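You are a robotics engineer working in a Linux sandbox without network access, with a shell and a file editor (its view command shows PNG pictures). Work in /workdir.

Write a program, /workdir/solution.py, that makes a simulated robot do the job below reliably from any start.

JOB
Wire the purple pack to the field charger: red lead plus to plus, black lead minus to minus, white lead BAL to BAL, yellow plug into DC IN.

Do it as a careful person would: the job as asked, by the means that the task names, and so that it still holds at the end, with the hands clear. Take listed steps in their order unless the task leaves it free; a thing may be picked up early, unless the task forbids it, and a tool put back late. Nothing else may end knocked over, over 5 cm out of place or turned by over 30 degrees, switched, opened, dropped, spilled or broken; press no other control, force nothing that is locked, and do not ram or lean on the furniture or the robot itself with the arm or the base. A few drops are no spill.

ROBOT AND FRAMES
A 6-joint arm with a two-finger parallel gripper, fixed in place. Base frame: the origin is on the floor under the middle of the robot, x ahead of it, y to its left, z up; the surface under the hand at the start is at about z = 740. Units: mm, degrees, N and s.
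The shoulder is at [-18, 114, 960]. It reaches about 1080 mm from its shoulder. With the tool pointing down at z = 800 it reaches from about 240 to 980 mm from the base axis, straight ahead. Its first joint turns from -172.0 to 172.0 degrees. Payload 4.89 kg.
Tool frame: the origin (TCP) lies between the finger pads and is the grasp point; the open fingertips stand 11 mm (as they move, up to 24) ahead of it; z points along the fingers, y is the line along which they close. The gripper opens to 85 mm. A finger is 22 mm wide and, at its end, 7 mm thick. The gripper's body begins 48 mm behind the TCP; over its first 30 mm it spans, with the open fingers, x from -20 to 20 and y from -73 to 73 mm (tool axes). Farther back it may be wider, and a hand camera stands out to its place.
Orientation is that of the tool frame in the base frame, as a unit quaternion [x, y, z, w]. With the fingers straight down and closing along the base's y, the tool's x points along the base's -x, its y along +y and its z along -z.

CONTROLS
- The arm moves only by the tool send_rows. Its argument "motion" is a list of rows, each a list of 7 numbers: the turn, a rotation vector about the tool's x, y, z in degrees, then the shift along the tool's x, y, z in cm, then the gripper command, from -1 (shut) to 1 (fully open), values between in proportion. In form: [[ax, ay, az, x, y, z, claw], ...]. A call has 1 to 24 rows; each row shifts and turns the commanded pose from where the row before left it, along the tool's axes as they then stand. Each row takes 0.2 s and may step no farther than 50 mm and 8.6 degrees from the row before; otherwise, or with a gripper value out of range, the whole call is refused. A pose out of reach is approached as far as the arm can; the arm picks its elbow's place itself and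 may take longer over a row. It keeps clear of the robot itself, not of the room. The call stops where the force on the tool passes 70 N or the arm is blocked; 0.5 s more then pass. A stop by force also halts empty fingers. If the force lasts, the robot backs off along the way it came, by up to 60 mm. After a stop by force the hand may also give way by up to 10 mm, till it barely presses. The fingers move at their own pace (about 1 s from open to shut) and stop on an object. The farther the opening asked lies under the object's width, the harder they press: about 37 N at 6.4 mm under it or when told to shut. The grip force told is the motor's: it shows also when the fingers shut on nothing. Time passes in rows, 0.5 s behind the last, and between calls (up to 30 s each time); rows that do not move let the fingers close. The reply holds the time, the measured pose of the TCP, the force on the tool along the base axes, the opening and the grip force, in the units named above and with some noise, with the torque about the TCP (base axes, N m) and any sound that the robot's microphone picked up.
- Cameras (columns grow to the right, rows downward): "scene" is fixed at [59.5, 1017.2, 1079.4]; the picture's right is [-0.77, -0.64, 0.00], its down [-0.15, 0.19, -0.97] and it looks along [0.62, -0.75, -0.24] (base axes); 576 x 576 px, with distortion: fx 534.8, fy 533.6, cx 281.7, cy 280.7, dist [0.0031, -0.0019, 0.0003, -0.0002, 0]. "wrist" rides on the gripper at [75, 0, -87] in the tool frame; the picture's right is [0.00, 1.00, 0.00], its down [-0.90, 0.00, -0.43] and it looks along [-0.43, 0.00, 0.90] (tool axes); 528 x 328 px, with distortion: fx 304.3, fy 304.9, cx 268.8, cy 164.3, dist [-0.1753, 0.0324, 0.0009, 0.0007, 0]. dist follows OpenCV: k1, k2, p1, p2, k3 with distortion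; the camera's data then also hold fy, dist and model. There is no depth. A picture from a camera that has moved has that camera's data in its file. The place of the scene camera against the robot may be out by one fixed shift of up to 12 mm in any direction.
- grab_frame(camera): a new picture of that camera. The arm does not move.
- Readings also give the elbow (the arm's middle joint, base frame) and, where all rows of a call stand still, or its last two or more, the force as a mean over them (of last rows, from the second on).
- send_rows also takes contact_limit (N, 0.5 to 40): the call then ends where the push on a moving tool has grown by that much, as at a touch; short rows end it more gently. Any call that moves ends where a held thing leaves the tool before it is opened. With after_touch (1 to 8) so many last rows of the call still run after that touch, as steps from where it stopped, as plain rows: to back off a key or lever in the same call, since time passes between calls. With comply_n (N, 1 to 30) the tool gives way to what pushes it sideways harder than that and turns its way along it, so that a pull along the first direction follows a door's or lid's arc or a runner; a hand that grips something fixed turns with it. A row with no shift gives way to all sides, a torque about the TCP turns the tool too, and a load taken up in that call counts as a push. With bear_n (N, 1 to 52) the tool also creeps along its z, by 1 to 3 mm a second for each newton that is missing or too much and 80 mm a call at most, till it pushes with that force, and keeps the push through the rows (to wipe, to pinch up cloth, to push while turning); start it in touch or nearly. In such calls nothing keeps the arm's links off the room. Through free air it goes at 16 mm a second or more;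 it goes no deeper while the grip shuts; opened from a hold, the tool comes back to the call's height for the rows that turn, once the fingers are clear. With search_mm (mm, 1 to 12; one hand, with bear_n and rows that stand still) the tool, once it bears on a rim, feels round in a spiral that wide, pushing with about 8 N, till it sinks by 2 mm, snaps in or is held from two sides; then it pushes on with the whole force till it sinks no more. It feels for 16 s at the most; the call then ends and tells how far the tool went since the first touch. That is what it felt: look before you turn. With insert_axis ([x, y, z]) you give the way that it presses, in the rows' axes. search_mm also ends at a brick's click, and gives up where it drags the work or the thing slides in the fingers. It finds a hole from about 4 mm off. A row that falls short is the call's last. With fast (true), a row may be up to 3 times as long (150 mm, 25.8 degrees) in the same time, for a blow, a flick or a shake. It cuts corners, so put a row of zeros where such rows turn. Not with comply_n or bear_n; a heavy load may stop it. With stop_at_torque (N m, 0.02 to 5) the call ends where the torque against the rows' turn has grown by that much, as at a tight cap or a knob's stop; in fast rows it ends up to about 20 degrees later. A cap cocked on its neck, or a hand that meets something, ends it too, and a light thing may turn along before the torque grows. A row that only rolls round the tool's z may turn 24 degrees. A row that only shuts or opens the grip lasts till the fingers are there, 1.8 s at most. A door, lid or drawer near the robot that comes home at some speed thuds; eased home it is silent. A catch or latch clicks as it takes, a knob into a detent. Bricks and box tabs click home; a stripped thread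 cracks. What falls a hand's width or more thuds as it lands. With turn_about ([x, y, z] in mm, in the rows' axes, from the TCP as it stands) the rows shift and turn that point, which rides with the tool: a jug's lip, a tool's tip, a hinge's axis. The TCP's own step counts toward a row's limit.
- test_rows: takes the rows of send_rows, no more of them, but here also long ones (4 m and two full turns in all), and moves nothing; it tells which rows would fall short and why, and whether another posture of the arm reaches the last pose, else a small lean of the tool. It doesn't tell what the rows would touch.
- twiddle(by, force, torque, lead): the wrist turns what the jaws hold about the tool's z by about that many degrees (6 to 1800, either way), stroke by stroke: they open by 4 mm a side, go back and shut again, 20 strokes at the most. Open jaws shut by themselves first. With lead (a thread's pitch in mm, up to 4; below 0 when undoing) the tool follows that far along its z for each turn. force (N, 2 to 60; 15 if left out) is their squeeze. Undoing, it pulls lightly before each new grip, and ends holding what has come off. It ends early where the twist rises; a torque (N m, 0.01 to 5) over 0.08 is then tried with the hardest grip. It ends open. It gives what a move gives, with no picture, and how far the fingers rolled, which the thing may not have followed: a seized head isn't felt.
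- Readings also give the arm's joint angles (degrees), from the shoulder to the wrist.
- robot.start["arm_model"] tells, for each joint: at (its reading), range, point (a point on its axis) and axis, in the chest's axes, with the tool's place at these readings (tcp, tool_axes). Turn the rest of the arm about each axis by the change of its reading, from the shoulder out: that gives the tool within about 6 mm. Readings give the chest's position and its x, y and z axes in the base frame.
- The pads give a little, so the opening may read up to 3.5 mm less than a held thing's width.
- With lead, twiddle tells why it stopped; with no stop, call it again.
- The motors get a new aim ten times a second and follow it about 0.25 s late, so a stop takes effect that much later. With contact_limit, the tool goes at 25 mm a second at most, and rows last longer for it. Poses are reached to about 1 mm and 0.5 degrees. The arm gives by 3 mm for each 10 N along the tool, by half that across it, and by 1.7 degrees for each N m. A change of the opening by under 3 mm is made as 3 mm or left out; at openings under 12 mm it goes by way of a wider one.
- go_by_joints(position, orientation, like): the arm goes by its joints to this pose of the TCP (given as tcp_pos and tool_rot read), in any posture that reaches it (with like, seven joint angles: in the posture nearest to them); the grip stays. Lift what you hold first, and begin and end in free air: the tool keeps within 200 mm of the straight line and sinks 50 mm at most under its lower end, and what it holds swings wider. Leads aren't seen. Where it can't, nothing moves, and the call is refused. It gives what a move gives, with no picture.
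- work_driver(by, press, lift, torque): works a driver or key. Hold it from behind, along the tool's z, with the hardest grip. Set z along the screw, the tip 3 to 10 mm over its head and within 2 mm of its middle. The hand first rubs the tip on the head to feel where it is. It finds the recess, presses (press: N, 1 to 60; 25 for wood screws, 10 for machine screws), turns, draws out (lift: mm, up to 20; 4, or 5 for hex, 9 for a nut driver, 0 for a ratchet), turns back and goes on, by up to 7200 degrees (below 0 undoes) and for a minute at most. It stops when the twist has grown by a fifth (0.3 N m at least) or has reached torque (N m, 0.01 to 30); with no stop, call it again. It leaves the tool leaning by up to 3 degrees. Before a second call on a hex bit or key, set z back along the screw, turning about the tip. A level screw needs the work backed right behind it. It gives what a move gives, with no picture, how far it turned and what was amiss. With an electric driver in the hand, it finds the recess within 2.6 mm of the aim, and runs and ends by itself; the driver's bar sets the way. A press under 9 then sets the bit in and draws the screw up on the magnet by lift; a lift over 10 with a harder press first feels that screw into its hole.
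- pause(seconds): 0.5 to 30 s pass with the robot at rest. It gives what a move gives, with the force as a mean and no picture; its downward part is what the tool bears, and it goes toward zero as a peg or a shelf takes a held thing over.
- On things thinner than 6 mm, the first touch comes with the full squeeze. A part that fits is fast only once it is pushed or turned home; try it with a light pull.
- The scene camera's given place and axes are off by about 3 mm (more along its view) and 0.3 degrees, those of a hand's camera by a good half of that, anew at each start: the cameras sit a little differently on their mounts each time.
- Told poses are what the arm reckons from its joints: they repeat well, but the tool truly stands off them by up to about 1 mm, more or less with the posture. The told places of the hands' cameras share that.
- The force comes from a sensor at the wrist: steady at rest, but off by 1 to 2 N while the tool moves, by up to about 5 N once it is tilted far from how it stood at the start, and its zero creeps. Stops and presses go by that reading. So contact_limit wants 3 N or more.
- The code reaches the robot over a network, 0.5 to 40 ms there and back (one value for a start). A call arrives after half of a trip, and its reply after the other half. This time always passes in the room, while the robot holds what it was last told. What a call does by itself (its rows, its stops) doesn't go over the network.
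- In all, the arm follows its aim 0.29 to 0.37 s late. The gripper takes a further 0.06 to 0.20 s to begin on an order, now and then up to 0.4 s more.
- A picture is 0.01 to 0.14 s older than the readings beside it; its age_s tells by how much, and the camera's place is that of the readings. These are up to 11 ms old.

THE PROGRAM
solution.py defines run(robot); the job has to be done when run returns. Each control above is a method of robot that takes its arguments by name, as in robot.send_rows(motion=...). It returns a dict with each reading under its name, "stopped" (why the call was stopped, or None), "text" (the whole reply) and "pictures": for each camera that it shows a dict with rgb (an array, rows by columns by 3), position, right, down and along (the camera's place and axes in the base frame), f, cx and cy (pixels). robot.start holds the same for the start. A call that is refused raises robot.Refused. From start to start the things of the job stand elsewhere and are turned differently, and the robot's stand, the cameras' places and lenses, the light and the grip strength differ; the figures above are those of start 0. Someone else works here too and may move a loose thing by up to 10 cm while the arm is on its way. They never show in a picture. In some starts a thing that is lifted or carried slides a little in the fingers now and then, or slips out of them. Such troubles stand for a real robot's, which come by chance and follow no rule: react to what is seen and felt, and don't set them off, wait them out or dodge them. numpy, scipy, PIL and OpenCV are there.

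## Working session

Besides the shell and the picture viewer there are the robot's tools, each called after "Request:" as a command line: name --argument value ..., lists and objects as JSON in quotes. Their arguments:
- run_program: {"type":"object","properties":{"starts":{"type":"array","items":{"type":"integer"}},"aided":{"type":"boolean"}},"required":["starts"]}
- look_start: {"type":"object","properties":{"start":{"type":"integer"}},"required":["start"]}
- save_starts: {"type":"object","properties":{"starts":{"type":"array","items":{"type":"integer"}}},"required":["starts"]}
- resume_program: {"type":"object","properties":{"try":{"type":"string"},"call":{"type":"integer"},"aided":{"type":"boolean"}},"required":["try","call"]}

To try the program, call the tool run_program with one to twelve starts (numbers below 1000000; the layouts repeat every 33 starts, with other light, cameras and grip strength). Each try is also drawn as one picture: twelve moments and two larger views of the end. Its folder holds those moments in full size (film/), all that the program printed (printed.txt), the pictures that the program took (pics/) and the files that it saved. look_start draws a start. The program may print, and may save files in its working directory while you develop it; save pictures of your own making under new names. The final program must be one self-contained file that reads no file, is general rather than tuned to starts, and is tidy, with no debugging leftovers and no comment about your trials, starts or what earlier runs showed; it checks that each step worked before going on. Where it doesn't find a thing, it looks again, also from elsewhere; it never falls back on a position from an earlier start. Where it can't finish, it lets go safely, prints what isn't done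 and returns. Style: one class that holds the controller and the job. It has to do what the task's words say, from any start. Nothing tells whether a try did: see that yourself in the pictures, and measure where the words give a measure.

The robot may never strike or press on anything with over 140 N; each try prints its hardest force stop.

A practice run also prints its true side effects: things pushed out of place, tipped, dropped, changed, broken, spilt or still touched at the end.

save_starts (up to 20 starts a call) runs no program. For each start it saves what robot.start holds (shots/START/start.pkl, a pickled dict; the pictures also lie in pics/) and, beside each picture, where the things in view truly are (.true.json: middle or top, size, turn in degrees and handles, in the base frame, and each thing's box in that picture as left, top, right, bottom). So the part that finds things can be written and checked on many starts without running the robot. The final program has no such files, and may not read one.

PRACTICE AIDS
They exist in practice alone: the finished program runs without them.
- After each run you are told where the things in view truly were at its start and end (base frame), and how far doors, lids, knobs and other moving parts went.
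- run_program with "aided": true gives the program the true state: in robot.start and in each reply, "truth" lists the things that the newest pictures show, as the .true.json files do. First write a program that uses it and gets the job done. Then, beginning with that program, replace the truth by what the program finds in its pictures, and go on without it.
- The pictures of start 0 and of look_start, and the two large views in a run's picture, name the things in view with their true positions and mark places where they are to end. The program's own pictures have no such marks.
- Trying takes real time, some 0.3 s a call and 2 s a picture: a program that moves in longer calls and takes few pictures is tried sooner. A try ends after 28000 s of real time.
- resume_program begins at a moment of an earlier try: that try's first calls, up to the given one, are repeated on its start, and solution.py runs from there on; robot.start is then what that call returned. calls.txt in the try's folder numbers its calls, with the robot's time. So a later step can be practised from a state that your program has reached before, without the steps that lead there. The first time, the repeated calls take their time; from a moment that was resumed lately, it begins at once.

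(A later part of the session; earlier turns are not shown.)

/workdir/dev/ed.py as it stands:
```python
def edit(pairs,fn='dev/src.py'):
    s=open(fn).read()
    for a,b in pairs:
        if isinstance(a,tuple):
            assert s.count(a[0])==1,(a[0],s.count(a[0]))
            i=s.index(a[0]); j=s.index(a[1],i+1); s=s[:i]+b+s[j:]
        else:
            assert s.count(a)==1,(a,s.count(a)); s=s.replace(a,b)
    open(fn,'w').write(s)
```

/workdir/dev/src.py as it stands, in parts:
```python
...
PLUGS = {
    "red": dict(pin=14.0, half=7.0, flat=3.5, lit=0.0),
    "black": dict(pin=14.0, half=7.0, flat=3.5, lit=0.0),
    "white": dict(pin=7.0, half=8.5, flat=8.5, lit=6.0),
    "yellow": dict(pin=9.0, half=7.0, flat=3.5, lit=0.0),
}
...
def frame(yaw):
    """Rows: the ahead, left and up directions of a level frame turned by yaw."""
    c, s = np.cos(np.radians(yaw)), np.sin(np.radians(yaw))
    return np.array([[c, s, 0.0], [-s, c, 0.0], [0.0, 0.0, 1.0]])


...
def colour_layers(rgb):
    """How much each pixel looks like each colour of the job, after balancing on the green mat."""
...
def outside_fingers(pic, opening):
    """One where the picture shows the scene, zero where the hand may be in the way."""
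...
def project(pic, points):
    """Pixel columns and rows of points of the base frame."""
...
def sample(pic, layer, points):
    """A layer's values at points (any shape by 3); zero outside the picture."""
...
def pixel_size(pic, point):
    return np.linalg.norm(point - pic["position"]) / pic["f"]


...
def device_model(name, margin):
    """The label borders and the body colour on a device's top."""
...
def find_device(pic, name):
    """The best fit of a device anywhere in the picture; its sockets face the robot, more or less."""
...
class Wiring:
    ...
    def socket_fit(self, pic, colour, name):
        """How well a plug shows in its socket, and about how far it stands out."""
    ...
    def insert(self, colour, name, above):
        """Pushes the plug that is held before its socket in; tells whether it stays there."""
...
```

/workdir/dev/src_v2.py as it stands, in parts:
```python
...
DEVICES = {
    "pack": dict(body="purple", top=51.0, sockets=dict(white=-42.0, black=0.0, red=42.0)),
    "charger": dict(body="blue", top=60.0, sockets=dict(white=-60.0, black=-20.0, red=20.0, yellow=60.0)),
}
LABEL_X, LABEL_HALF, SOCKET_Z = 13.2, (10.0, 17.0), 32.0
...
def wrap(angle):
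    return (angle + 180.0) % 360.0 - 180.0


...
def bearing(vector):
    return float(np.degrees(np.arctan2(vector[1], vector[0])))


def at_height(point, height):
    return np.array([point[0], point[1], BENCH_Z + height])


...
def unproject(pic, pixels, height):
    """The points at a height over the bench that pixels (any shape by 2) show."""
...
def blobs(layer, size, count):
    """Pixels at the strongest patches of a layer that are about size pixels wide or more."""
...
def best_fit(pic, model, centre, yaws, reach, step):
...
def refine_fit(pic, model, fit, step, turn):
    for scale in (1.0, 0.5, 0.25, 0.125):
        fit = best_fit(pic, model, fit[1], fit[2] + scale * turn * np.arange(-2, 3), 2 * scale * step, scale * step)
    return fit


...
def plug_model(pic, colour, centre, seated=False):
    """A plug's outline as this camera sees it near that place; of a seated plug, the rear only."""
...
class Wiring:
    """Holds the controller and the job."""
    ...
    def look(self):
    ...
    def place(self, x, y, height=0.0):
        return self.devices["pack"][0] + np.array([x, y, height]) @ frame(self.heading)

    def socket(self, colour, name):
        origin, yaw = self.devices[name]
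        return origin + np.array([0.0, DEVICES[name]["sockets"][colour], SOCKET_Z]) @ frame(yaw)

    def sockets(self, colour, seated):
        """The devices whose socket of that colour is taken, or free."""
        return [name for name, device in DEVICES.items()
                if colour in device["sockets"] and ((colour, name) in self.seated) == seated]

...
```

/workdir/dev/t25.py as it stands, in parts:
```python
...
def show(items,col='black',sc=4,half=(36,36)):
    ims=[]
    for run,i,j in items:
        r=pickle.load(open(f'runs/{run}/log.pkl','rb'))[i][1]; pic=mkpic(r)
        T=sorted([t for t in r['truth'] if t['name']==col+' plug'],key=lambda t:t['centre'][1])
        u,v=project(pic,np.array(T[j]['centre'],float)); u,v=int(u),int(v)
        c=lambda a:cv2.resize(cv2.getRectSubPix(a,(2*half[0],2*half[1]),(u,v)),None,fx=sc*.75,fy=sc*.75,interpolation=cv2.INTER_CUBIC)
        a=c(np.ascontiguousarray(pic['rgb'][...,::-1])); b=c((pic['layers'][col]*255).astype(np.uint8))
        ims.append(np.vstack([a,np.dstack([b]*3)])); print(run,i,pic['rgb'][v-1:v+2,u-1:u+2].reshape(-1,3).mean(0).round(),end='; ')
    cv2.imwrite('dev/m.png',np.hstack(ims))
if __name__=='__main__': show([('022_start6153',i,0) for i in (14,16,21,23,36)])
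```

Request:
run_program --starts '[13215,14430,15644,16867,18089,19312,20534,21757,22979,24202,25424,26647]'

```text
start 13215: the program ran to its end; ended at 372 s after 218 calls; force stops 0; side effects: none; picture: runs/023_start13215/film.png
truly, at the start (base frame, mm): white lead middle [461.0, 597.0, 742.0]; white plug middle [552.0, 656.0, 746.0], turned -86.0 degrees; white plug middle [560.0, 553.0, 746.0], turned -86.0 degrees; red lead middle [483.0, 467.0, 742.0]; red plug middle [592.0, 494.0, 746.0], turned -103.0 degrees; red plug middle [568.0, 393.0, 746.0], turned -103.0 degrees; black lead middle [547.0, 202.0, 742.0]; black plug middle [618.0, 289.0, 746.0], turned -67.0 degrees; black plug middle [659.0, 193.0, 746.0], turned -67.0 degrees; yellow supply lead middle [556.0, 770.0, 743.0]; yellow plug middle [570.0, 736.0, 746.0], turned -93.0 degrees; purple hard-case pack middle [722.0, 375.0, 767.0], turned -90.0 degrees; green receiver battery middle [608.0, 50.0, 755.0], turned -6.0 degrees; orange receiver middle [508.0, 50.0, 748.0], turned -170.0 degrees; yellow battery keeper middle [403.0, 45.0, 744.0], turned -96.0 degrees
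truly, at the end (base frame, mm): white lead middle [596.0, 421.0, 759.0]; white plug middle [685.0, 510.0, 772.0], turned -90.0 degrees; white plug middle [685.0, 333.0, 772.0], turned -90.0 degrees; red lead middle [596.0, 504.0, 756.0]; red plug middle [688.0, 590.0, 772.0], turned -90.0 degrees; red plug middle [689.0, 417.0, 772.0], turned -90.0 degrees; black lead middle [596.0, 462.0, 757.0]; black plug middle [688.0, 550.0, 772.0], turned -90.0 degrees; black plug middle [689.0, 375.0, 772.0], turned -90.0 degrees; yellow supply lead middle [601.0, 685.0, 750.0]; yellow plug middle [685.0, 630.0, 772.0], turned -90.0 degrees; purple hard-case pack middle [722.0, 375.0, 767.0], turned -90.0 degrees; green receiver battery middle [608.0, 50.0, 755.0], turned -6.0 degrees; orange receiver middle [508.0, 50.0, 748.0], turned -170.0 degrees
All seven plugs are home.

start 14430: the program ran to its end; ended at 368 s after 215 calls; force stops 0; side effects: none; picture: runs/023_start14430/film.png
truly, at the start (base frame, mm): white lead middle [505.0, 497.0, 742.0]; white plug middle [611.0, 523.0, 746.0], turned -105.0 degrees; white plug middle [584.0, 422.0, 746.0], turned -105.0 degrees; red lead middle [513.0, 288.0, 742.0]; red plug middle [596.0, 364.0, 746.0], turned -75.0 degrees; red plug middle [623.0, 263.0, 746.0], turned -75.0 degrees; black lead middle [630.0, 153.0, 742.0]; black plug middle [704.0, 236.0, 746.0], turned -69.0 degrees; black plug middle [741.0, 139.0, 746.0], turned -69.0 degrees; yellow supply lead middle [618.0, 717.0, 743.0]; yellow plug middle [658.0, 692.0, 746.0], turned -94.0 degrees
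truly, at the end (base frame, mm): white lead middle [646.0, 372.0, 759.0]; white plug middle [734.0, 460.0, 772.0], turned -90.0 degrees; white plug middle [735.0, 283.0, 772.0], turned -91.0 degrees; red lead middle [646.0, 454.0, 756.0]; red plug middle [738.0, 540.0, 772.0], turned -90.0 degrees; red plug middle [739.0, 367.0, 772.0], turned -90.0 degrees; black lead middle [646.0, 412.0, 758.0]; black plug middle [738.0, 500.0, 772.0], turned -90.0 degrees; black plug middle [739.0, 325.0, 772.0], turned -90.0 degrees; yellow supply lead middle [650.0, 631.0, 750.0]; yellow plug middle [735.0, 580.0, 772.0], turned -90.0 degrees; purple hard-case pack middle [772.0, 325.0, 767.0], turned -90.0 degrees; green receiver battery middle [658.0, 0.0, 755.0], turned -6.0 degrees; orange receiver middle [558.0, 0.0, 748.0], turned -170.0 degrees
All seven plugs are home.

start 15644: the program ran to its end; ended at 403 s after 227 calls; force stops 0; side effects: none; picture: runs/023_start15644/film.png
truly, at the start (base frame, mm): white lead middle [469.0, 423.0, 744.0]; white plug middle [548.0, 498.0, 746.0], turned -73.0 degrees; white plug middle [575.0, 400.0, 746.0], turned -75.0 degrees; red lead middle [493.0, 418.0, 742.0]; red plug middle [599.0, 455.0, 746.0], turned -99.0 degrees; red plug middle [583.0, 350.0, 746.0], turned -98.0 degrees; black lead middle [522.0, 232.0, 742.0]; black plug middle [611.0, 299.0, 746.0], turned -80.0 degrees; black plug middle [629.0, 197.0, 746.0], turned -80.0 degrees; yellow supply lead middle [554.0, 715.0, 743.0]; yellow plug middle [568.0, 687.0, 746.0], turned -87.0 degrees
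truly, at the end (base frame, mm): white lead middle [596.0, 371.0, 759.0]; white plug middle [685.0, 460.0, 772.0], turned -90.0 degrees; white plug middle [685.0, 283.0, 772.0], turned -90.0 degrees; red lead middle [596.0, 454.0, 756.0]; red plug middle [688.0, 540.0, 772.0], turned -90.0 degrees; red plug middle [689.0, 367.0, 772.0], turned -90.0 degrees; black lead middle [596.0, 411.0, 757.0]; black plug middle [688.0, 500.0, 772.0], turned -90.0 degrees; black plug middle [689.0, 325.0, 772.0], turned -90.0 degrees; yellow supply lead middle [601.0, 632.0, 751.0]; yellow plug middle [685.0, 580.0, 772.0], turned -89.0 degrees; purple hard-case pack middle [722.0, 325.0, 767.0], turned -90.0 degrees; green receiver battery middle [608.0, 0.0, 755.0], turned -6.0 degrees; orange receiver middle [508.0, 0.0, 748.0], turned -170.0 degrees
All seven plugs are home.

start 16867: the program ran to its end; ended at 375 s after 212 calls; force stops 0; side effects: none; picture: runs/023_start16867/film.png
truly, at the start (base frame, mm): white lead middle [578.0, 327.0, 744.0]; white plug middle [624.0, 428.0, 746.0], turned -58.0 degrees; white plug middle [704.0, 294.0, 746.0], turned -87.0 degrees; red lead middle [588.0, 331.0, 742.0]; red plug middle [700.0, 352.0, 746.0], turned -105.0 degrees; red plug middle [668.0, 253.0, 746.0], turned -106.0 degrees; black lead middle [652.0, 85.0, 742.0]; black plug middle [714.0, 178.0, 746.0], turned -61.0 degrees; black plug middle [764.0, 87.0, 746.0], turned -61.0 degrees; yellow supply lead middle [675.0, 604.0, 743.0]; yellow plug middle [729.0, 575.0, 746.0], turned -97.0 degrees
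truly, at the end (base frame, mm): white lead middle [696.0, 271.0, 758.0]; white plug middle [784.0, 360.0, 771.0], turned -90.0 degrees; white plug middle [785.0, 183.0, 772.0], turned -90.0 degrees; red lead middle [696.0, 353.0, 756.0]; red plug middle [788.0, 440.0, 772.0], turned -90.0 degrees; red plug middle [789.0, 267.0, 772.0], turned -90.0 degrees; black lead middle [696.0, 312.0, 757.0]; black plug middle [788.0, 400.0, 772.0], turned -90.0 degrees; black plug middle [789.0, 225.0, 772.0], turned -90.0 degrees; yellow supply lead middle [699.0, 532.0, 750.0]; yellow plug middle [785.0, 480.0, 772.0], turned -91.0 degrees; purple hard-case pack middle [822.0, 225.0, 767.0], turned -90.0 degrees; green receiver battery middle [708.0, -100.0, 755.0], turned -6.0 degrees; orange receiver middle [608.0, -100.0, 748.0], turned -170.0 degrees
All seven plugs are home.

start 18089: the program ran to its end; ended at 407 s after 233 calls; force stops 0; side effects: none; picture: runs/023_start18089/film.png
truly, at the start (base frame, mm): white lead middle [524.0, 460.0, 742.0]; white plug middle [625.0, 499.0, 746.0], turned -97.0 degrees; white plug middle [612.0, 396.0, 746.0], turned -97.0 degrees; red lead middle [481.0, 356.0, 744.0]; red plug middle [561.0, 436.0, 746.0], turned -70.0 degrees; red plug middle [588.0, 346.0, 746.0], turned -67.0 degrees; black lead middle [522.0, 247.0, 742.0]; black plug middle [626.0, 289.0, 746.0], turned -95.0 degrees; black plug middle [616.0, 186.0, 746.0], turned -95.0 degrees; yellow supply lead middle [576.0, 711.0, 743.0]; yellow plug middle [630.0, 697.0, 746.0], turned -89.0 degrees
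truly, at the end (base frame, mm): white lead middle [596.0, 371.0, 759.0]; white plug middle [684.0, 460.0, 772.0], turned -90.0 degrees; white plug middle [685.0, 283.0, 772.0], turned -90.0 degrees; red lead middle [596.0, 453.0, 756.0]; red plug middle [688.0, 540.0, 772.0], turned -90.0 degrees; red plug middle [689.0, 367.0, 772.0], turned -90.0 degrees; black lead middle [596.0, 412.0, 758.0]; black plug middle [688.0, 500.0, 772.0], turned -90.0 degrees; black plug middle [689.0, 325.0, 772.0], turned -90.0 degrees; yellow supply lead middle [599.0, 632.0, 750.0]; yellow plug middle [685.0, 580.0, 772.0], turned -90.0 degrees; purple hard-case pack middle [722.0, 325.0, 767.0], turned -90.0 degrees; green receiver battery middle [608.0, 0.0, 755.0], turned -6.0 degrees; orange receiver middle [508.0, 0.0, 748.0], turned -170.0 degrees
All seven plugs are home.

start 19312: the program ran to its end; ended at 800 s after 482 calls; force stops 0; side effects: none; picture: runs/023_start19312/film.png
truly, at the start (base frame, mm): white lead middle [542.0, 518.0, 742.0]; white plug middle [618.0, 597.0, 746.0], turned -72.0 degrees; white plug middle [649.0, 498.0, 746.0], turned -72.0 degrees; red lead middle [561.0, 333.0, 744.0]; red plug middle [672.0, 348.0, 746.0], turned -110.0 degrees; red plug middle [637.0, 250.0, 746.0], turned -109.0 degrees; black lead middle [582.0, 266.0, 742.0]; black plug middle [690.0, 295.0, 746.0], turned -102.0 degrees; black plug middle [668.0, 194.0, 746.0], turned -102.0 degrees; yellow supply lead middle [614.0, 702.0, 743.0]; yellow plug middle [649.0, 668.0, 746.0], turned -89.0 degrees
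truly, at the end (base frame, mm): white lead middle [645.0, 374.0, 759.0]; white plug middle [735.0, 460.0, 772.0], turned -90.0 degrees; white plug middle [733.0, 285.0, 772.0], turned -94.0 degrees; red lead middle [645.0, 455.0, 756.0]; red plug middle [738.0, 540.0, 772.0], turned -90.0 degrees; red plug middle [737.0, 368.0, 772.0], turned -90.0 degrees; black lead middle [645.0, 412.0, 757.0]; black plug middle [738.0, 500.0, 772.0], turned -90.0 degrees; black plug middle [737.0, 326.0, 772.0], turned -91.0 degrees; yellow supply lead middle [650.0, 634.0, 750.0]; yellow plug middle [735.0, 580.0, 772.0], turned -90.0 degrees; purple hard-case pack middle [771.0, 326.0, 767.0], turned -90.0 degrees; green receiver battery middle [658.0, 0.0, 755.0], turned -6.0 degrees; orange receiver middle [558.0, 0.0, 748.0], turned -170.0 degrees
Not done: the black plug in the charger.

start 20534: the program ran to its end; ended at 370 s after 210 calls; force stops 0; side effects: none; picture: runs/023_start20534/film.png
truly, at the start (base frame, mm): white lead middle [445.0, 553.0, 742.0]; white plug middle [540.0, 605.0, 746.0], turned -90.0 degrees; white plug middle [541.0, 501.0, 746.0], turned -90.0 degrees; red lead middle [502.0, 360.0, 742.0]; red plug middle [566.0, 452.0, 746.0], turned -62.0 degrees; red plug middle [615.0, 360.0, 746.0], turned -62.0 degrees; black lead middle [533.0, 179.0, 742.0]; black plug middle [595.0, 272.0, 746.0], turned -62.0 degrees; black plug middle [645.0, 181.0, 746.0], turned -62.0 degrees; yellow supply lead middle [563.0, 688.0, 743.0]; yellow plug middle [599.0, 640.0, 746.0], turned -83.0 degrees
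truly, at the end (base frame, mm): white lead middle [596.0, 372.0, 759.0]; white plug middle [685.0, 460.0, 772.0], turned -90.0 degrees; white plug middle [685.0, 283.0, 772.0], turned -91.0 degrees; red lead middle [596.0, 453.0, 756.0]; red plug middle [688.0, 540.0, 772.0], turned -90.0 degrees; red plug middle [689.0, 367.0, 772.0], turned -90.0 degrees; black lead middle [596.0, 412.0, 757.0]; black plug middle [688.0, 500.0, 772.0], turned -90.0 degrees; black plug middle [689.0, 325.0, 772.0], turned -90.0 degrees; yellow supply lead middle [600.0, 642.0, 750.0]; yellow plug middle [685.0, 580.0, 772.0], turned -90.0 degrees; purple hard-case pack middle [722.0, 325.0, 767.0], turned -90.0 degrees; green receiver battery middle [608.0, 0.0, 755.0], turned -6.0 degrees; orange receiver middle [508.0, 0.0, 748.0], turned -170.0 degrees
All seven plugs are home.

start 21757: the program ran to its end; ended at 368 s after 215 calls; force stops 0; side effects: none; picture: runs/023_start21757/film.png
truly, at the start (base frame, mm): white lead middle [502.0, 49.0, 742.0]; white plug middle [585.0, 118.0, 746.0], turned -78.0 degrees; white plug middle [606.0, 20.0, 746.0], turned -78.0 degrees; red lead middle [574.0, -37.0, 744.0]; red plug middle [719.0, -39.0, 746.0], turned -105.0 degrees; red plug middle [557.0, -161.0, 746.0], turned -156.0 degrees; black lead middle [599.0, -153.0, 742.0]; black plug middle [669.0, -69.0, 746.0], turned -72.0 degrees; black plug middle [719.0, -187.0, 746.0], turned -84.0 degrees; yellow supply lead middle [675.0, 302.0, 743.0]; yellow plug middle [730.0, 277.0, 746.0], turned -93.0 degrees; white spinner cone middle [598.0, 560.0, 764.0], turned -90.0 degrees; knurled propeller nut middle [593.0, 630.0, 747.0],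 turned -90.0 degrees; grey scrap tray middle [703.0, 445.0, 751.0], turned -90.0 degrees; thick washer middle [598.0, 690.0, 744.0], turned -90.0 degrees; motor test stand middle [708.0, 630.0, 801.0], turned -90.0 degrees
truly, at the end (base frame, mm): white lead middle [696.0, -28.0, 759.0]; white plug middle [785.0, 60.0, 772.0], turned -90.0 degrees; white plug middle [785.0, -117.0, 772.0], turned -91.0 degrees; red lead middle [696.0, 55.0, 756.0]; red plug middle [788.0, 140.0, 772.0], turned -90.0 degrees; red plug middle [789.0, -32.0, 772.0], turned -90.0 degrees; black lead middle [696.0, 13.0, 757.0]; black plug middle [788.0, 100.0, 772.0], turned -90.0 degrees; black plug middle [789.0, -74.0, 772.0], turned -90.0 degrees; yellow supply lead middle [700.0, 232.0, 749.0]; yellow plug middle [785.0, 180.0, 772.0], turned -90.0 degrees; purple hard-case pack middle [822.0, -75.0, 767.0], turned -90.0 degrees; green receiver battery middle [708.0, -400.0, 755.0], turned -6.0 degrees; orange receiver middle [608.0, -400.0, 748.0], turned -170.0 degrees
All seven plugs are home.

start 22979: the program ran to its end; ended at 391 s after 230 calls; force stops 0; side effects: none; picture: runs/023_start22979/film.png
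truly, at the start (base frame, mm): white lead middle [512.0, 599.0, 742.0]; white plug middle [620.0, 613.0, 746.0], turned -111.0 degrees; white plug middle [582.0, 516.0, 746.0], turned -111.0 degrees; red lead middle [546.0, 420.0, 742.0]; red plug middle [654.0, 450.0, 746.0], turned -102.0 degrees; red plug middle [632.0, 348.0, 746.0], turned -102.0 degrees; black lead middle [553.0, 175.0, 742.0]; black plug middle [624.0, 261.0, 746.0], turned -67.0 degrees; black plug middle [664.0, 165.0, 746.0], turned -67.0 degrees; yellow supply lead middle [565.0, 704.0, 743.0]; yellow plug middle [605.0, 676.0, 746.0], turned -88.0 degrees
truly, at the end (base frame, mm): white lead middle [596.0, 371.0, 758.0]; white plug middle [684.0, 460.0, 771.0], turned -90.0 degrees; white plug middle [685.0, 283.0, 772.0], turned -90.0 degrees; red lead middle [596.0, 453.0, 756.0]; red plug middle [688.0, 540.0, 772.0], turned -90.0 degrees; red plug middle [689.0, 367.0, 772.0], turned -90.0 degrees; black lead middle [597.0, 413.0, 757.0]; black plug middle [688.0, 500.0, 772.0], turned -90.0 degrees; black plug middle [689.0, 325.0, 772.0], turned -90.0 degrees; yellow supply lead middle [600.0, 632.0, 750.0]; yellow plug middle [685.0, 580.0, 772.0], turned -90.0 degrees; purple hard-case pack middle [722.0, 325.0, 767.0], turned -90.0 degrees; green receiver battery middle [608.0, 0.0, 755.0], turned -6.0 degrees; orange receiver middle [508.0, 0.0, 748.0], turned -170.0 degrees
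All seven plugs are home.

start 24202: the program ran to its end; ended at 404 s after 232 calls; force stops 0; side effects: none; picture: runs/023_start24202/film.png
truly, at the start (base frame, mm): white lead middle [484.0, 440.0, 744.0]; white plug middle [462.0, 545.0, 746.0], turned -15.0 degrees; white plug middle [562.0, 518.0, 746.0], turned -18.0 degrees; red lead middle [553.0, 382.0, 743.0]; red plug middle [606.0, 477.0, 746.0], turned -58.0 degrees; red plug middle [667.0, 394.0, 746.0], turned -58.0 degrees; black lead middle [754.0, 239.0, 742.0]; black plug middle [717.0, 344.0, 746.0], turned -8.0 degrees; black plug middle [820.0, 329.0, 746.0], turned -8.0 degrees; yellow supply lead middle [408.0, 623.0, 743.0]; yellow plug middle [456.0, 658.0, 746.0], turned -38.0 degrees; yellow battery keeper middle [783.0, -1.0, 744.0], turned -51.0 degrees; red switch unit middle [847.0, -72.0, 752.0], turned -33.0 degrees
truly, at the end (base frame, mm): white lead middle [655.0, 401.0, 759.0]; white plug middle [654.0, 526.0, 772.0], turned -45.0 degrees; white plug middle [779.0, 402.0, 772.0], turned -45.0 degrees; red lead middle [596.0, 459.0, 756.0]; red plug middle [600.0, 585.0, 772.0], turned -45.0 degrees; red plug middle [722.0, 464.0, 772.0], turned -45.0 degrees; black lead middle [625.0, 431.0, 757.0]; black plug middle [628.0, 557.0, 772.0], turned -45.0 degrees; black plug middle [752.0, 434.0, 772.0], turned -45.0 degrees; yellow supply lead middle [471.0, 589.0, 750.0]; yellow plug middle [569.0, 612.0, 772.0], turned -45.0 degrees; purple hard-case pack middle [776.0, 458.0, 767.0], turned -45.0 degrees; green receiver battery middle [925.0, 147.0, 755.0], turned 39.0 degrees
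All seven plugs are home.

start 25424: the program ran to its end; ended at 385 s after 228 calls; force stops 0; side effects: none; picture: runs/023_start25424/film.png
truly, at the start (base frame, mm): white lead middle [464.0, 612.0, 742.0]; white plug middle [561.0, 660.0, 746.0], turned -92.0 degrees; white plug middle [557.0, 556.0, 746.0], turned -92.0 degrees; red lead middle [525.0, 436.0, 744.0]; red plug middle [609.0, 512.0, 746.0], turned -74.0 degrees; red plug middle [633.0, 412.0, 746.0], turned -76.0 degrees; black lead middle [461.0, 379.0, 742.0]; black plug middle [550.0, 446.0, 746.0], turned -82.0 degrees; black plug middle [567.0, 343.0, 746.0], turned -81.0 degrees; yellow supply lead middle [575.0, 744.0, 743.0]; yellow plug middle [630.0, 712.0, 746.0], turned -83.0 degrees; green receiver battery middle [608.0, 50.0, 755.0], turned -6.0 degrees; orange receiver middle [508.0, 50.0, 748.0], turned -170.0 degrees; black servo middle [558.0, -40.0, 762.0], turned 84.0 degrees; black servo middle [488.0, -40.0, 762.0], turned -82.0 degrees; black servo middle [628.0, -40.0, 762.0], turned -95.0 degrees
truly, at the end (base frame, mm): white lead middle [596.0, 422.0, 759.0]; white plug middle [684.0, 510.0, 772.0], turned -90.0 degrees; white plug middle [685.0, 333.0, 772.0], turned -90.0 degrees; red lead middle [596.0, 504.0, 756.0]; red plug middle [688.0, 590.0, 772.0], turned -90.0 degrees; red plug middle [689.0, 417.0, 772.0], turned -90.0 degrees; black lead middle [596.0, 463.0, 757.0]; black plug middle [688.0, 550.0, 772.0], turned -90.0 degrees; black plug middle [689.0, 375.0, 772.0], turned -90.0 degrees; yellow supply lead middle [599.0, 691.0, 750.0]; yellow plug middle [685.0, 630.0, 772.0], turned -90.0 degrees; purple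 hard-case pack middle [722.0, 375.0, 767.0], turned -90.0 degrees; green receiver battery middle [608.0, 50.0, 755.0], turned -6.0 degrees; orange receiver middle [508.0, 50.0, 748.0], turned -170.0 degrees
All seven plugs are home.

start 26647: the program ran to its end; ended at 406 s after 240 calls; force stops 0; side effects: none; picture: runs/023_start26647/film.png
truly, at the start (base frame, mm): white lead middle [527.0, 554.0, 742.0]; white plug middle [589.0, 638.0, 746.0], turned -61.0 degrees; white plug middle [640.0, 547.0, 746.0], turned -61.0 degrees; red lead middle [507.0, 406.0, 742.0]; red plug middle [562.0, 504.0, 746.0], turned -57.0 degrees; red plug middle [619.0, 417.0, 746.0], turned -57.0 degrees; black lead middle [537.0, 273.0, 742.0]; black plug middle [629.0, 336.0, 746.0], turned -83.0 degrees; black plug middle [642.0, 233.0, 746.0], turned -83.0 degrees; yellow supply lead middle [574.0, 748.0, 743.0]; yellow plug middle [628.0, 719.0, 746.0], turned -89.0 degrees
truly, at the end (base frame, mm): white lead middle [596.0, 426.0, 759.0]; white plug middle [685.0, 510.0, 772.0], turned -90.0 degrees; white plug middle [685.0, 333.0, 772.0], turned -90.0 degrees; red lead middle [596.0, 503.0, 756.0]; red plug middle [688.0, 590.0, 772.0], turned -89.0 degrees; red plug middle [689.0, 417.0, 772.0], turned -91.0 degrees; black lead middle [597.0, 462.0, 758.0]; black plug middle [688.0, 550.0, 772.0], turned -90.0 degrees; black plug middle [689.0, 375.0, 772.0], turned -90.0 degrees; yellow supply lead middle [599.0, 686.0, 750.0]; yellow plug middle [685.0, 630.0, 772.0], turned -90.0 degrees; purple hard-case pack middle [722.0, 375.0, 767.0], turned -90.0 degrees; green receiver battery middle [608.0, 50.0, 755.0], turned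 -6.0 degrees; orange receiver middle [508.0, 50.0, 748.0], turned -170.0 degrees
All seven plugs are home.
```

```bash
cd /workdir && cat > dev/sheet.py <<'E'
import glob,cv2,numpy as np,sys
fs=sorted(glob.glob(f'runs/{sys.argv[1]}/pics/*wrist.png')); print(len(fs))
fs=fs[int(sys.argv[2]):int(sys.argv[3])]; sc=float(sys.argv[4]); nc=int(sys.argv[5])
ims=[]
for f in fs:
    im=cv2.resize(cv2.imread(f),None,fx=sc,fy=sc,interpolation=cv2.INTER_AREA); cv2.putText(im,f.split('/')[-1][:3],(3,im.shape[0]-5),0,.45,(0,255,255),1); ims.append(im)
while len(ims)%nc: ims.append(np.zeros_like(ims[0]))
cv2.imwrite('dev/m.png',np.vstack([np.hstack(ims[i:i+nc]) for i in range(0,len(ims),nc)]))
E
python3 dev/sheet.py 023_start19312 14 70 .38 7
```

```text
100
```

View /workdir/dev/m.png

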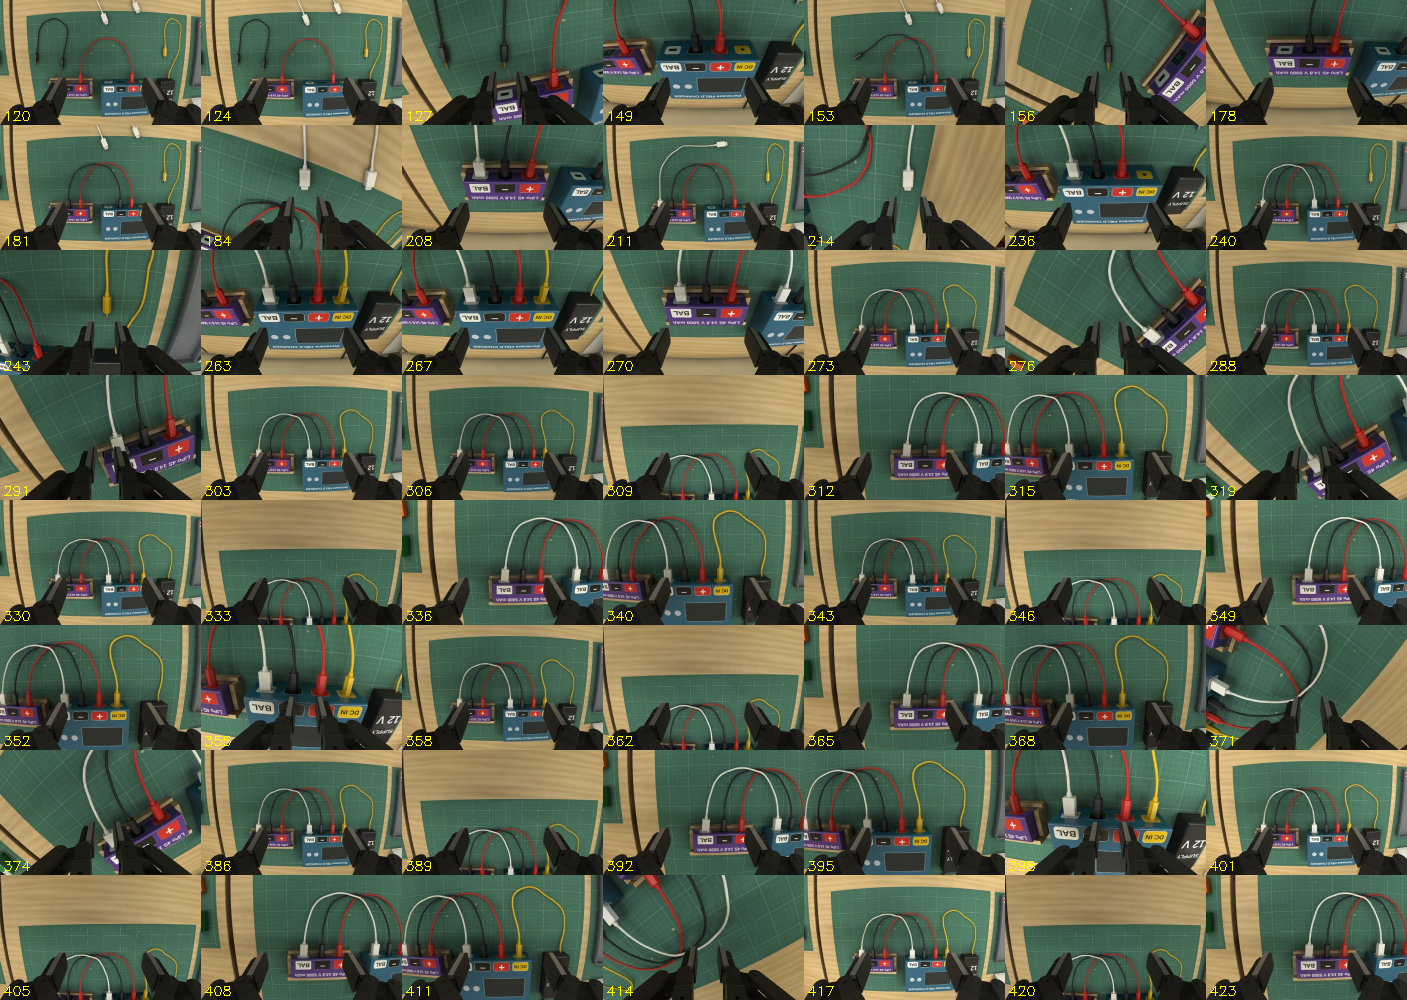

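```bash
cd /workdir && cat runs/023_start19312/pics/263_wrist.json | tr -d ' \n' | cut -c1-400; echo; cat > dev/t27.py <<'E'
import sys,json; sys.path.insert(0,'dev')
from t12 import *
def load(run,n):
    j=json.load(open(f'runs/{run}/pics/{n:03d}_wrist.json')); pic=dict(j); pic['rgb']=cv2.imread(f'runs/{run}/pics/{n:03d}_wrist.png')[...,::-1].copy()
    pic['position']=np.array(pic['position'],float); pic['axes']=np.array([pic['right'],pic['down'],pic['along']],float); pic['dist']=np.array(pic['dist'],float)
    seen=outside_fingers(pic,85); pic['layers']={k:v*seen for k,v in colour_layers(pic['rgb']).items()}
    return pic
class W(Wiring):
    def __init__(s): s.devices={}
if __name__=='__main__':
    ims=[]
    for n in (149,236,263,267):
        pic=load('023_start19312',n); w=W(); s,o,y=find_device(pic,'charger'); w.devices['charger']=(o,y)
        print(n,round(s,2),o.round(1),round(y,1),[(c,*np.round(w.socket_fit(pic,c,'charger'),2).tolist()) for c in PLUGS])
        f=lambda a:cv2.resize(a[40:150,180:290],None,fx=2.2,fy=2.2,interpolation=cv2.INTER_CUBIC)
        ims.append(np.vstack([f(np.ascontiguousarray(pic['rgb'][...,::-1])),np.dstack([f((pic['layers']['black']*255).astype(np.uint8))]*3)]))
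    cv2.imwrite('dev/m.png',np.hstack(ims))
E
python3 dev/t27.py
```

```text
{"position":[632.8,520.1,923.2],"right":[0.0131,0.9999,-0.0008],"down":[0.7263,-0.009,0.6873],"along":[0.6872,-0.0096,-0.7264],"f":304.3,"cx":268.8,"cy":164.3,"fy":304.9,"dist":[-0.1753,0.0324,0.0009,0.0007,0],"model":"radial","age_s":0.048}

149 0.79 [747.  521.6 740. ] -0.6 [('red', 0.99, -2.0), ('black', 0.62, -1.0), ('white', 0.03, -2.0), ('yellow', 0.0, 0.0)]
236 0.81 [747.2 521.3 740. ] -0.5 [('red', 0.99, -2.0), ('black', 0.63, -2.0), ('white', 0.69, -2.0), ('yellow', 0.0, 0.0)]
263 0.79 [747.2 518.9 740. ] -0.3 [('red', 0.47, 0.0), ('black', 0.28, 4.0), ('white', 0.46, 3.5), ('yellow', 0.76, -1.5)]
267 0.79 [746.8 519.2 740. ] -0.5 [('red', 0.47, -2.0), ('black', 0.31, 5.0), ('white', 0.48, 1.0), ('yellow', 0.94, -1.0)]
```

View /workdir/dev/m.png

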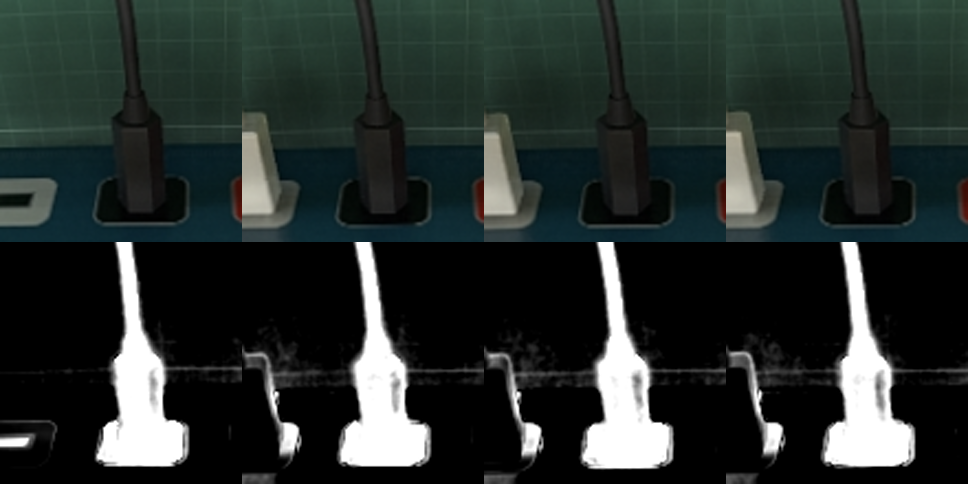

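```bash
cd /workdir && python3 - <<'E'
import sys; sys.path.insert(0,'dev')
from t27 import *
ims=[]
for n in (236,263):
    pic=load('023_start19312',n); s,o,y=find_device(pic,'charger')
    L=pic['layers']; lay=(np.dstack([L['white'],np.maximum(L['white'],L['yellow']),np.max([L['white'],L['yellow'],L['red']],0)])*255).astype(np.uint8)
    a=np.ascontiguousarray(pic['rgb'][...,::-1]); k=1.8
    a,lay=(cv2.resize(x[110:230,110:420],None,fx=k,fy=k,interpolation=cv2.INTER_CUBIC) for x in (a,lay))
    m=device_model('charger',pixel_size(pic,o))(0)
    print(n,[(l,round(float(sample(pic,l,o+p@frame(y)).mean()),2)) for l,p,w in m],[(l,round(float(sample(pic,l,o+p@frame(y)).mean()),2)) for l,p,w in device_model('charger',2.0)(0)])
    for l,p,w in m:
        for u,v in zip(*project(pic,o+p@frame(y))): cv2.circle(lay,(int((u-110+.5)*k),int((v-110+.5)*k)),1,(0,255,0) if w>0 else (255,0,0),-1)
    ims.append(np.vstack([a,lay]))
cv2.imwrite('dev/m.png',np.hstack(ims))
E
```

```text
236 [('blue', 1.0), ('white', 0.58), ('white', 0.26), ('red', 0.4), ('red', 0.01), ('yellow', 0.46), ('yellow', 0.0)] [('blue', 1.0), ('white', 0.51), ('white', 0.32), ('red', 0.87), ('red', 0.0), ('yellow', 0.65), ('yellow', 0.0)]
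263 [('blue', 1.0), ('white', 0.65), ('white', 0.11), ('red', 0.46), ('red', 0.25), ('yellow', 0.45), ('yellow', 0.01)] [('blue', 1.0), ('white', 0.64), ('white', 0.25), ('red', 0.66), ('red', 0.08), ('yellow', 0.64), ('yellow', 0.0)]
```

View /workdir/dev/m.png

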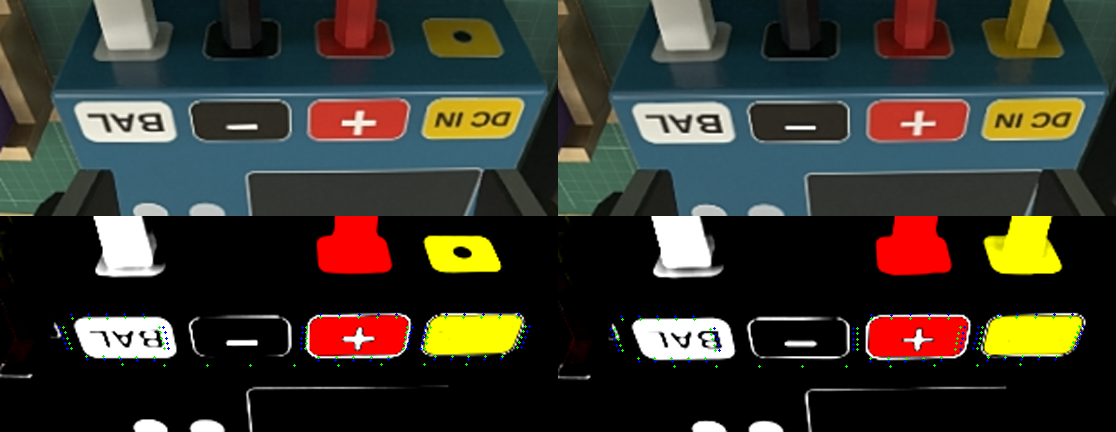

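```bash
cd /workdir && python3 - <<'E'
import sys; sys.path.insert(0,'dev')
from ed import edit
edit([
(('def find_device(pic, name):','def plug_model('),'''def find_device(pic, name):
    """The best fit of a device anywhere in the picture; its sockets face the robot, more or less.

    The camera's told place is least sure along its view, so that distance is fitted too. The fit
    comes with the picture as seen from the corrected place.
    """
    device, fits = DEVICES[name], []
    for pixel in blobs(pic["layers"][device["body"]], 18, 3):
        centre = at_height(unproject(pic, pixel, device["top"]), 0.0)
        fits.append(best_fit(pic, device_model(name, 4.0), centre, bearing(centre) + np.arange(-85, 86, 5), 100, 4))
    if not fits:
        return 0.0, None, None, pic
    rough = refine_fit(pic, device_model(name, 2.0), max(fits, key=lambda fit: fit[0]), 1.5, 1.5)
    sharp = device_model(name, pixel_size(pic, rough[1]))
    views = [{**pic, "position": pic["position"] + step * pic["axes"][2]} for step in np.arange(-10.0, 10.1, 1.0)]
    _, centre, yaw, view = max(((*refine_fit(view, sharp, rough, 1.0, 0.5), view) for view in views),
                               key=lambda fit: fit[0])
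    return best_fit(view, device_model(name, 2.0), centre, [yaw], 0.5, 0.5)[0], centre, yaw, view


'''),
('for score, origin, yaw, name in sorted(sightings','for score, origin, yaw, _, name in sorted(sightings'),
('''            pic = self.view(at_height(origin, SOCKET_Z), 190.0, yaw, 18.0)
            score, found, found_yaw = find_device(pic, name)
''','''            score, found, found_yaw, pic = find_device(self.view(at_height(origin, SOCKET_Z), 190.0, yaw, 18.0), name)
'''),
('home - gap * frame(yaw)[0], [yaw], 1.0, 0.5)','home - gap * frame(yaw)[0], [yaw], 2.0, 0.5)'),
('''            if colour == "black" and self.sockets(colour, False):
''','''            if colour == "black" and self.sockets("black", False) and self.sockets("white", False):
'''),
])
E
cat > dev/t28.py <<'E'
import os; os.environ['OMP_NUM_THREADS']=os.environ['OPENBLAS_NUM_THREADS']='1'
import sys,glob,re; sys.path.insert(0,'dev')
from t27 import *
import src_v2 as old
from multiprocessing import Pool
cv2.setNumThreads(1)
def job(d):
    L=pickle.load(open(d+'log.pkl','rb')); tr=open(d+'trace.txt').read(); out=[]; w=Wiring(R(L[0][1]))
    P=[t for n,r in L for t in (r.get('truth') or []) if 'purple' in t['name']][-1]; Y=P['yaw']+90
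    allT=[]
    for k,name in re.findall(r' p(\d+) t\d+ measure_device (\w+) -> True',tr):
        r=L[int(k)][1]; w.robot=R(r); w.state=r; pic=w.look()
        s,o,y,v=find_device(pic,name); so,oo,yo=old.find_device(pic,name); w.devices[name]=(o,y)
        Pk=[t for t in r['truth'] if 'purple' in t['name']]; Pk=Pk[0] if Pk and name=='pack' else P
        ref=np.array(Pk['centre'],float)+([0,0,0] if name=='pack' else 195*frame(Y)[1])
        S=[]
        for c in DEVICES[name]['sockets']:
            there=any(t['name']==c+' plug' and t['centre'][2]>768 and np.linalg.norm(np.array(t['centre'])-w.socket(c,name))<22 for t in r['truth'])
            S.append((c,name,there,*w.socket_fit(v,c,name),d[5:-1],k))
        out.append((d,name,s,so,(v['position']-pic['position'])@pic['axes'][2],*(frame(Y)@(o-oo))[:2],wrap(y-Y),wrap(yo-Y),(frame(Y)@(o-ref))[1],(frame(Y)@(oo-ref))[1],S))
    return out
if __name__=='__main__':
    for n in (149,236,263,267):
        pic=load('023_start19312',n); w=W(); s,o,y,v=find_device(pic,'charger'); w.devices['charger']=(o,y)
        print(n,round(s,2),o.round(1),round(y,1),round((v['position']-pic['position'])@pic['axes'][2]),[(c,*np.round(w.socket_fit(v,c,'charger'),2).tolist()) for c in PLUGS])
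    ds=sorted(glob.glob('runs/017*/')+glob.glob('runs/02[02]*/')+glob.glob('runs/019*/'))
    RR=Pool().map(job,ds); O=sum(RR,[])
    for name in DEVICES:
        A=np.array([o[2:11] for o in O if o[1]==name])
        print(name,len(A),'score new',np.percentile(A[:,0],[0,5,50]).round(2),'old',np.percentile(A[:,1],[0,5,50]).round(2),'step',np.percentile(A[:,2],[0,50,100]).round(),'dx',A[:,3].mean().round(2),A[:,3].std().round(2),'yaw sd',A[:,5].std().round(2),A[:,6].std().round(2),'ey',A[:,7].mean().round(2),A[:,7].std().round(2),'old',A[:,8].mean().round(2),A[:,8].std().round(2),'step sd in run',np.mean([np.std([o[4] for o in r if o[1]==name]) for r in RR]).round(2))
    S=sum([o[11] for o in O],[])
    for name in DEVICES:
        for c in DEVICES[name]['sockets']:
            a=np.array([s[3:5] for s in S if s[:3]==(c,name,True)]); e=sorted([(round(s[3],2),*s[5:]) for s in S if s[:3]==(c,name,False)])[::-1]
            print(c,name,'in',np.percentile(a[:,0],[0,5,50]).round(2),'gap',np.percentile(a[:,1],[0,50,99,100]).round(1),'empty',e[0],[x[0] for x in e[1:5]])
E
time python3 dev/t28.py
```

```text
149 1.0 [746.9 523.2 740. ] -0.0 -8 [('red', 0.96, 0.0), ('black', 0.83, -0.5), ('white', 0.09, -3.0), ('yellow', 0.01, -3.0)]
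236 1.0 [747.2 522.8 740. ] 0.2 -8 [('red', 0.97, 1.0), ('black', 0.86, 0.0), ('white', 1.0, -0.5), ('yellow', 0.01, -3.0)]
263 1.0 [747.2 523.  740. ] 0.2 -8 [('red', 0.96, 1.0), ('black', 0.86, 0.0), ('white', 0.99, -0.5), ('yellow', 0.99, 0.5)]
267 1.0 [746.9 523.  740. ] 0.1 -9 [('red', 0.96, 0.0), ('black', 0.87, -0.5), ('white', 1.0, 1.5), ('yellow', 0.99, 0.5)]
Still running in the background as job /tmp/bash_jobs.1000/5cd0baa6bde1 (pid 4898).
```

```bash
cat /tmp/bash_jobs.1000/5cd0baa6bde1/rc; cat /tmp/bash_jobs.1000/5cd0baa6bde1/stdout | tail -80; cat /tmp/bash_jobs.1000/5cd0baa6bde1/stderr | tail
```

```text
149 1.0 [746.9 523.2 740. ] -0.0 -8 [('red', 0.96, 0.0), ('black', 0.83, -0.5), ('white', 0.09, -3.0), ('yellow', 0.01, -3.0)]
236 1.0 [747.2 522.8 740. ] 0.2 -8 [('red', 0.97, 1.0), ('black', 0.86, 0.0), ('white', 1.0, -0.5), ('yellow', 0.01, -3.0)]
263 1.0 [747.2 523.  740. ] 0.2 -8 [('red', 0.96, 1.0), ('black', 0.86, 0.0), ('white', 0.99, -0.5), ('yellow', 0.99, 0.5)]
267 1.0 [746.9 523.  740. ] 0.1 -9 [('red', 0.96, 0.0), ('black', 0.87, -0.5), ('white', 1.0, 1.5), ('yellow', 0.99, 0.5)]cat: /tmp/bash_jobs.1000/5cd0baa6bde1/rc: No such file or directory
```

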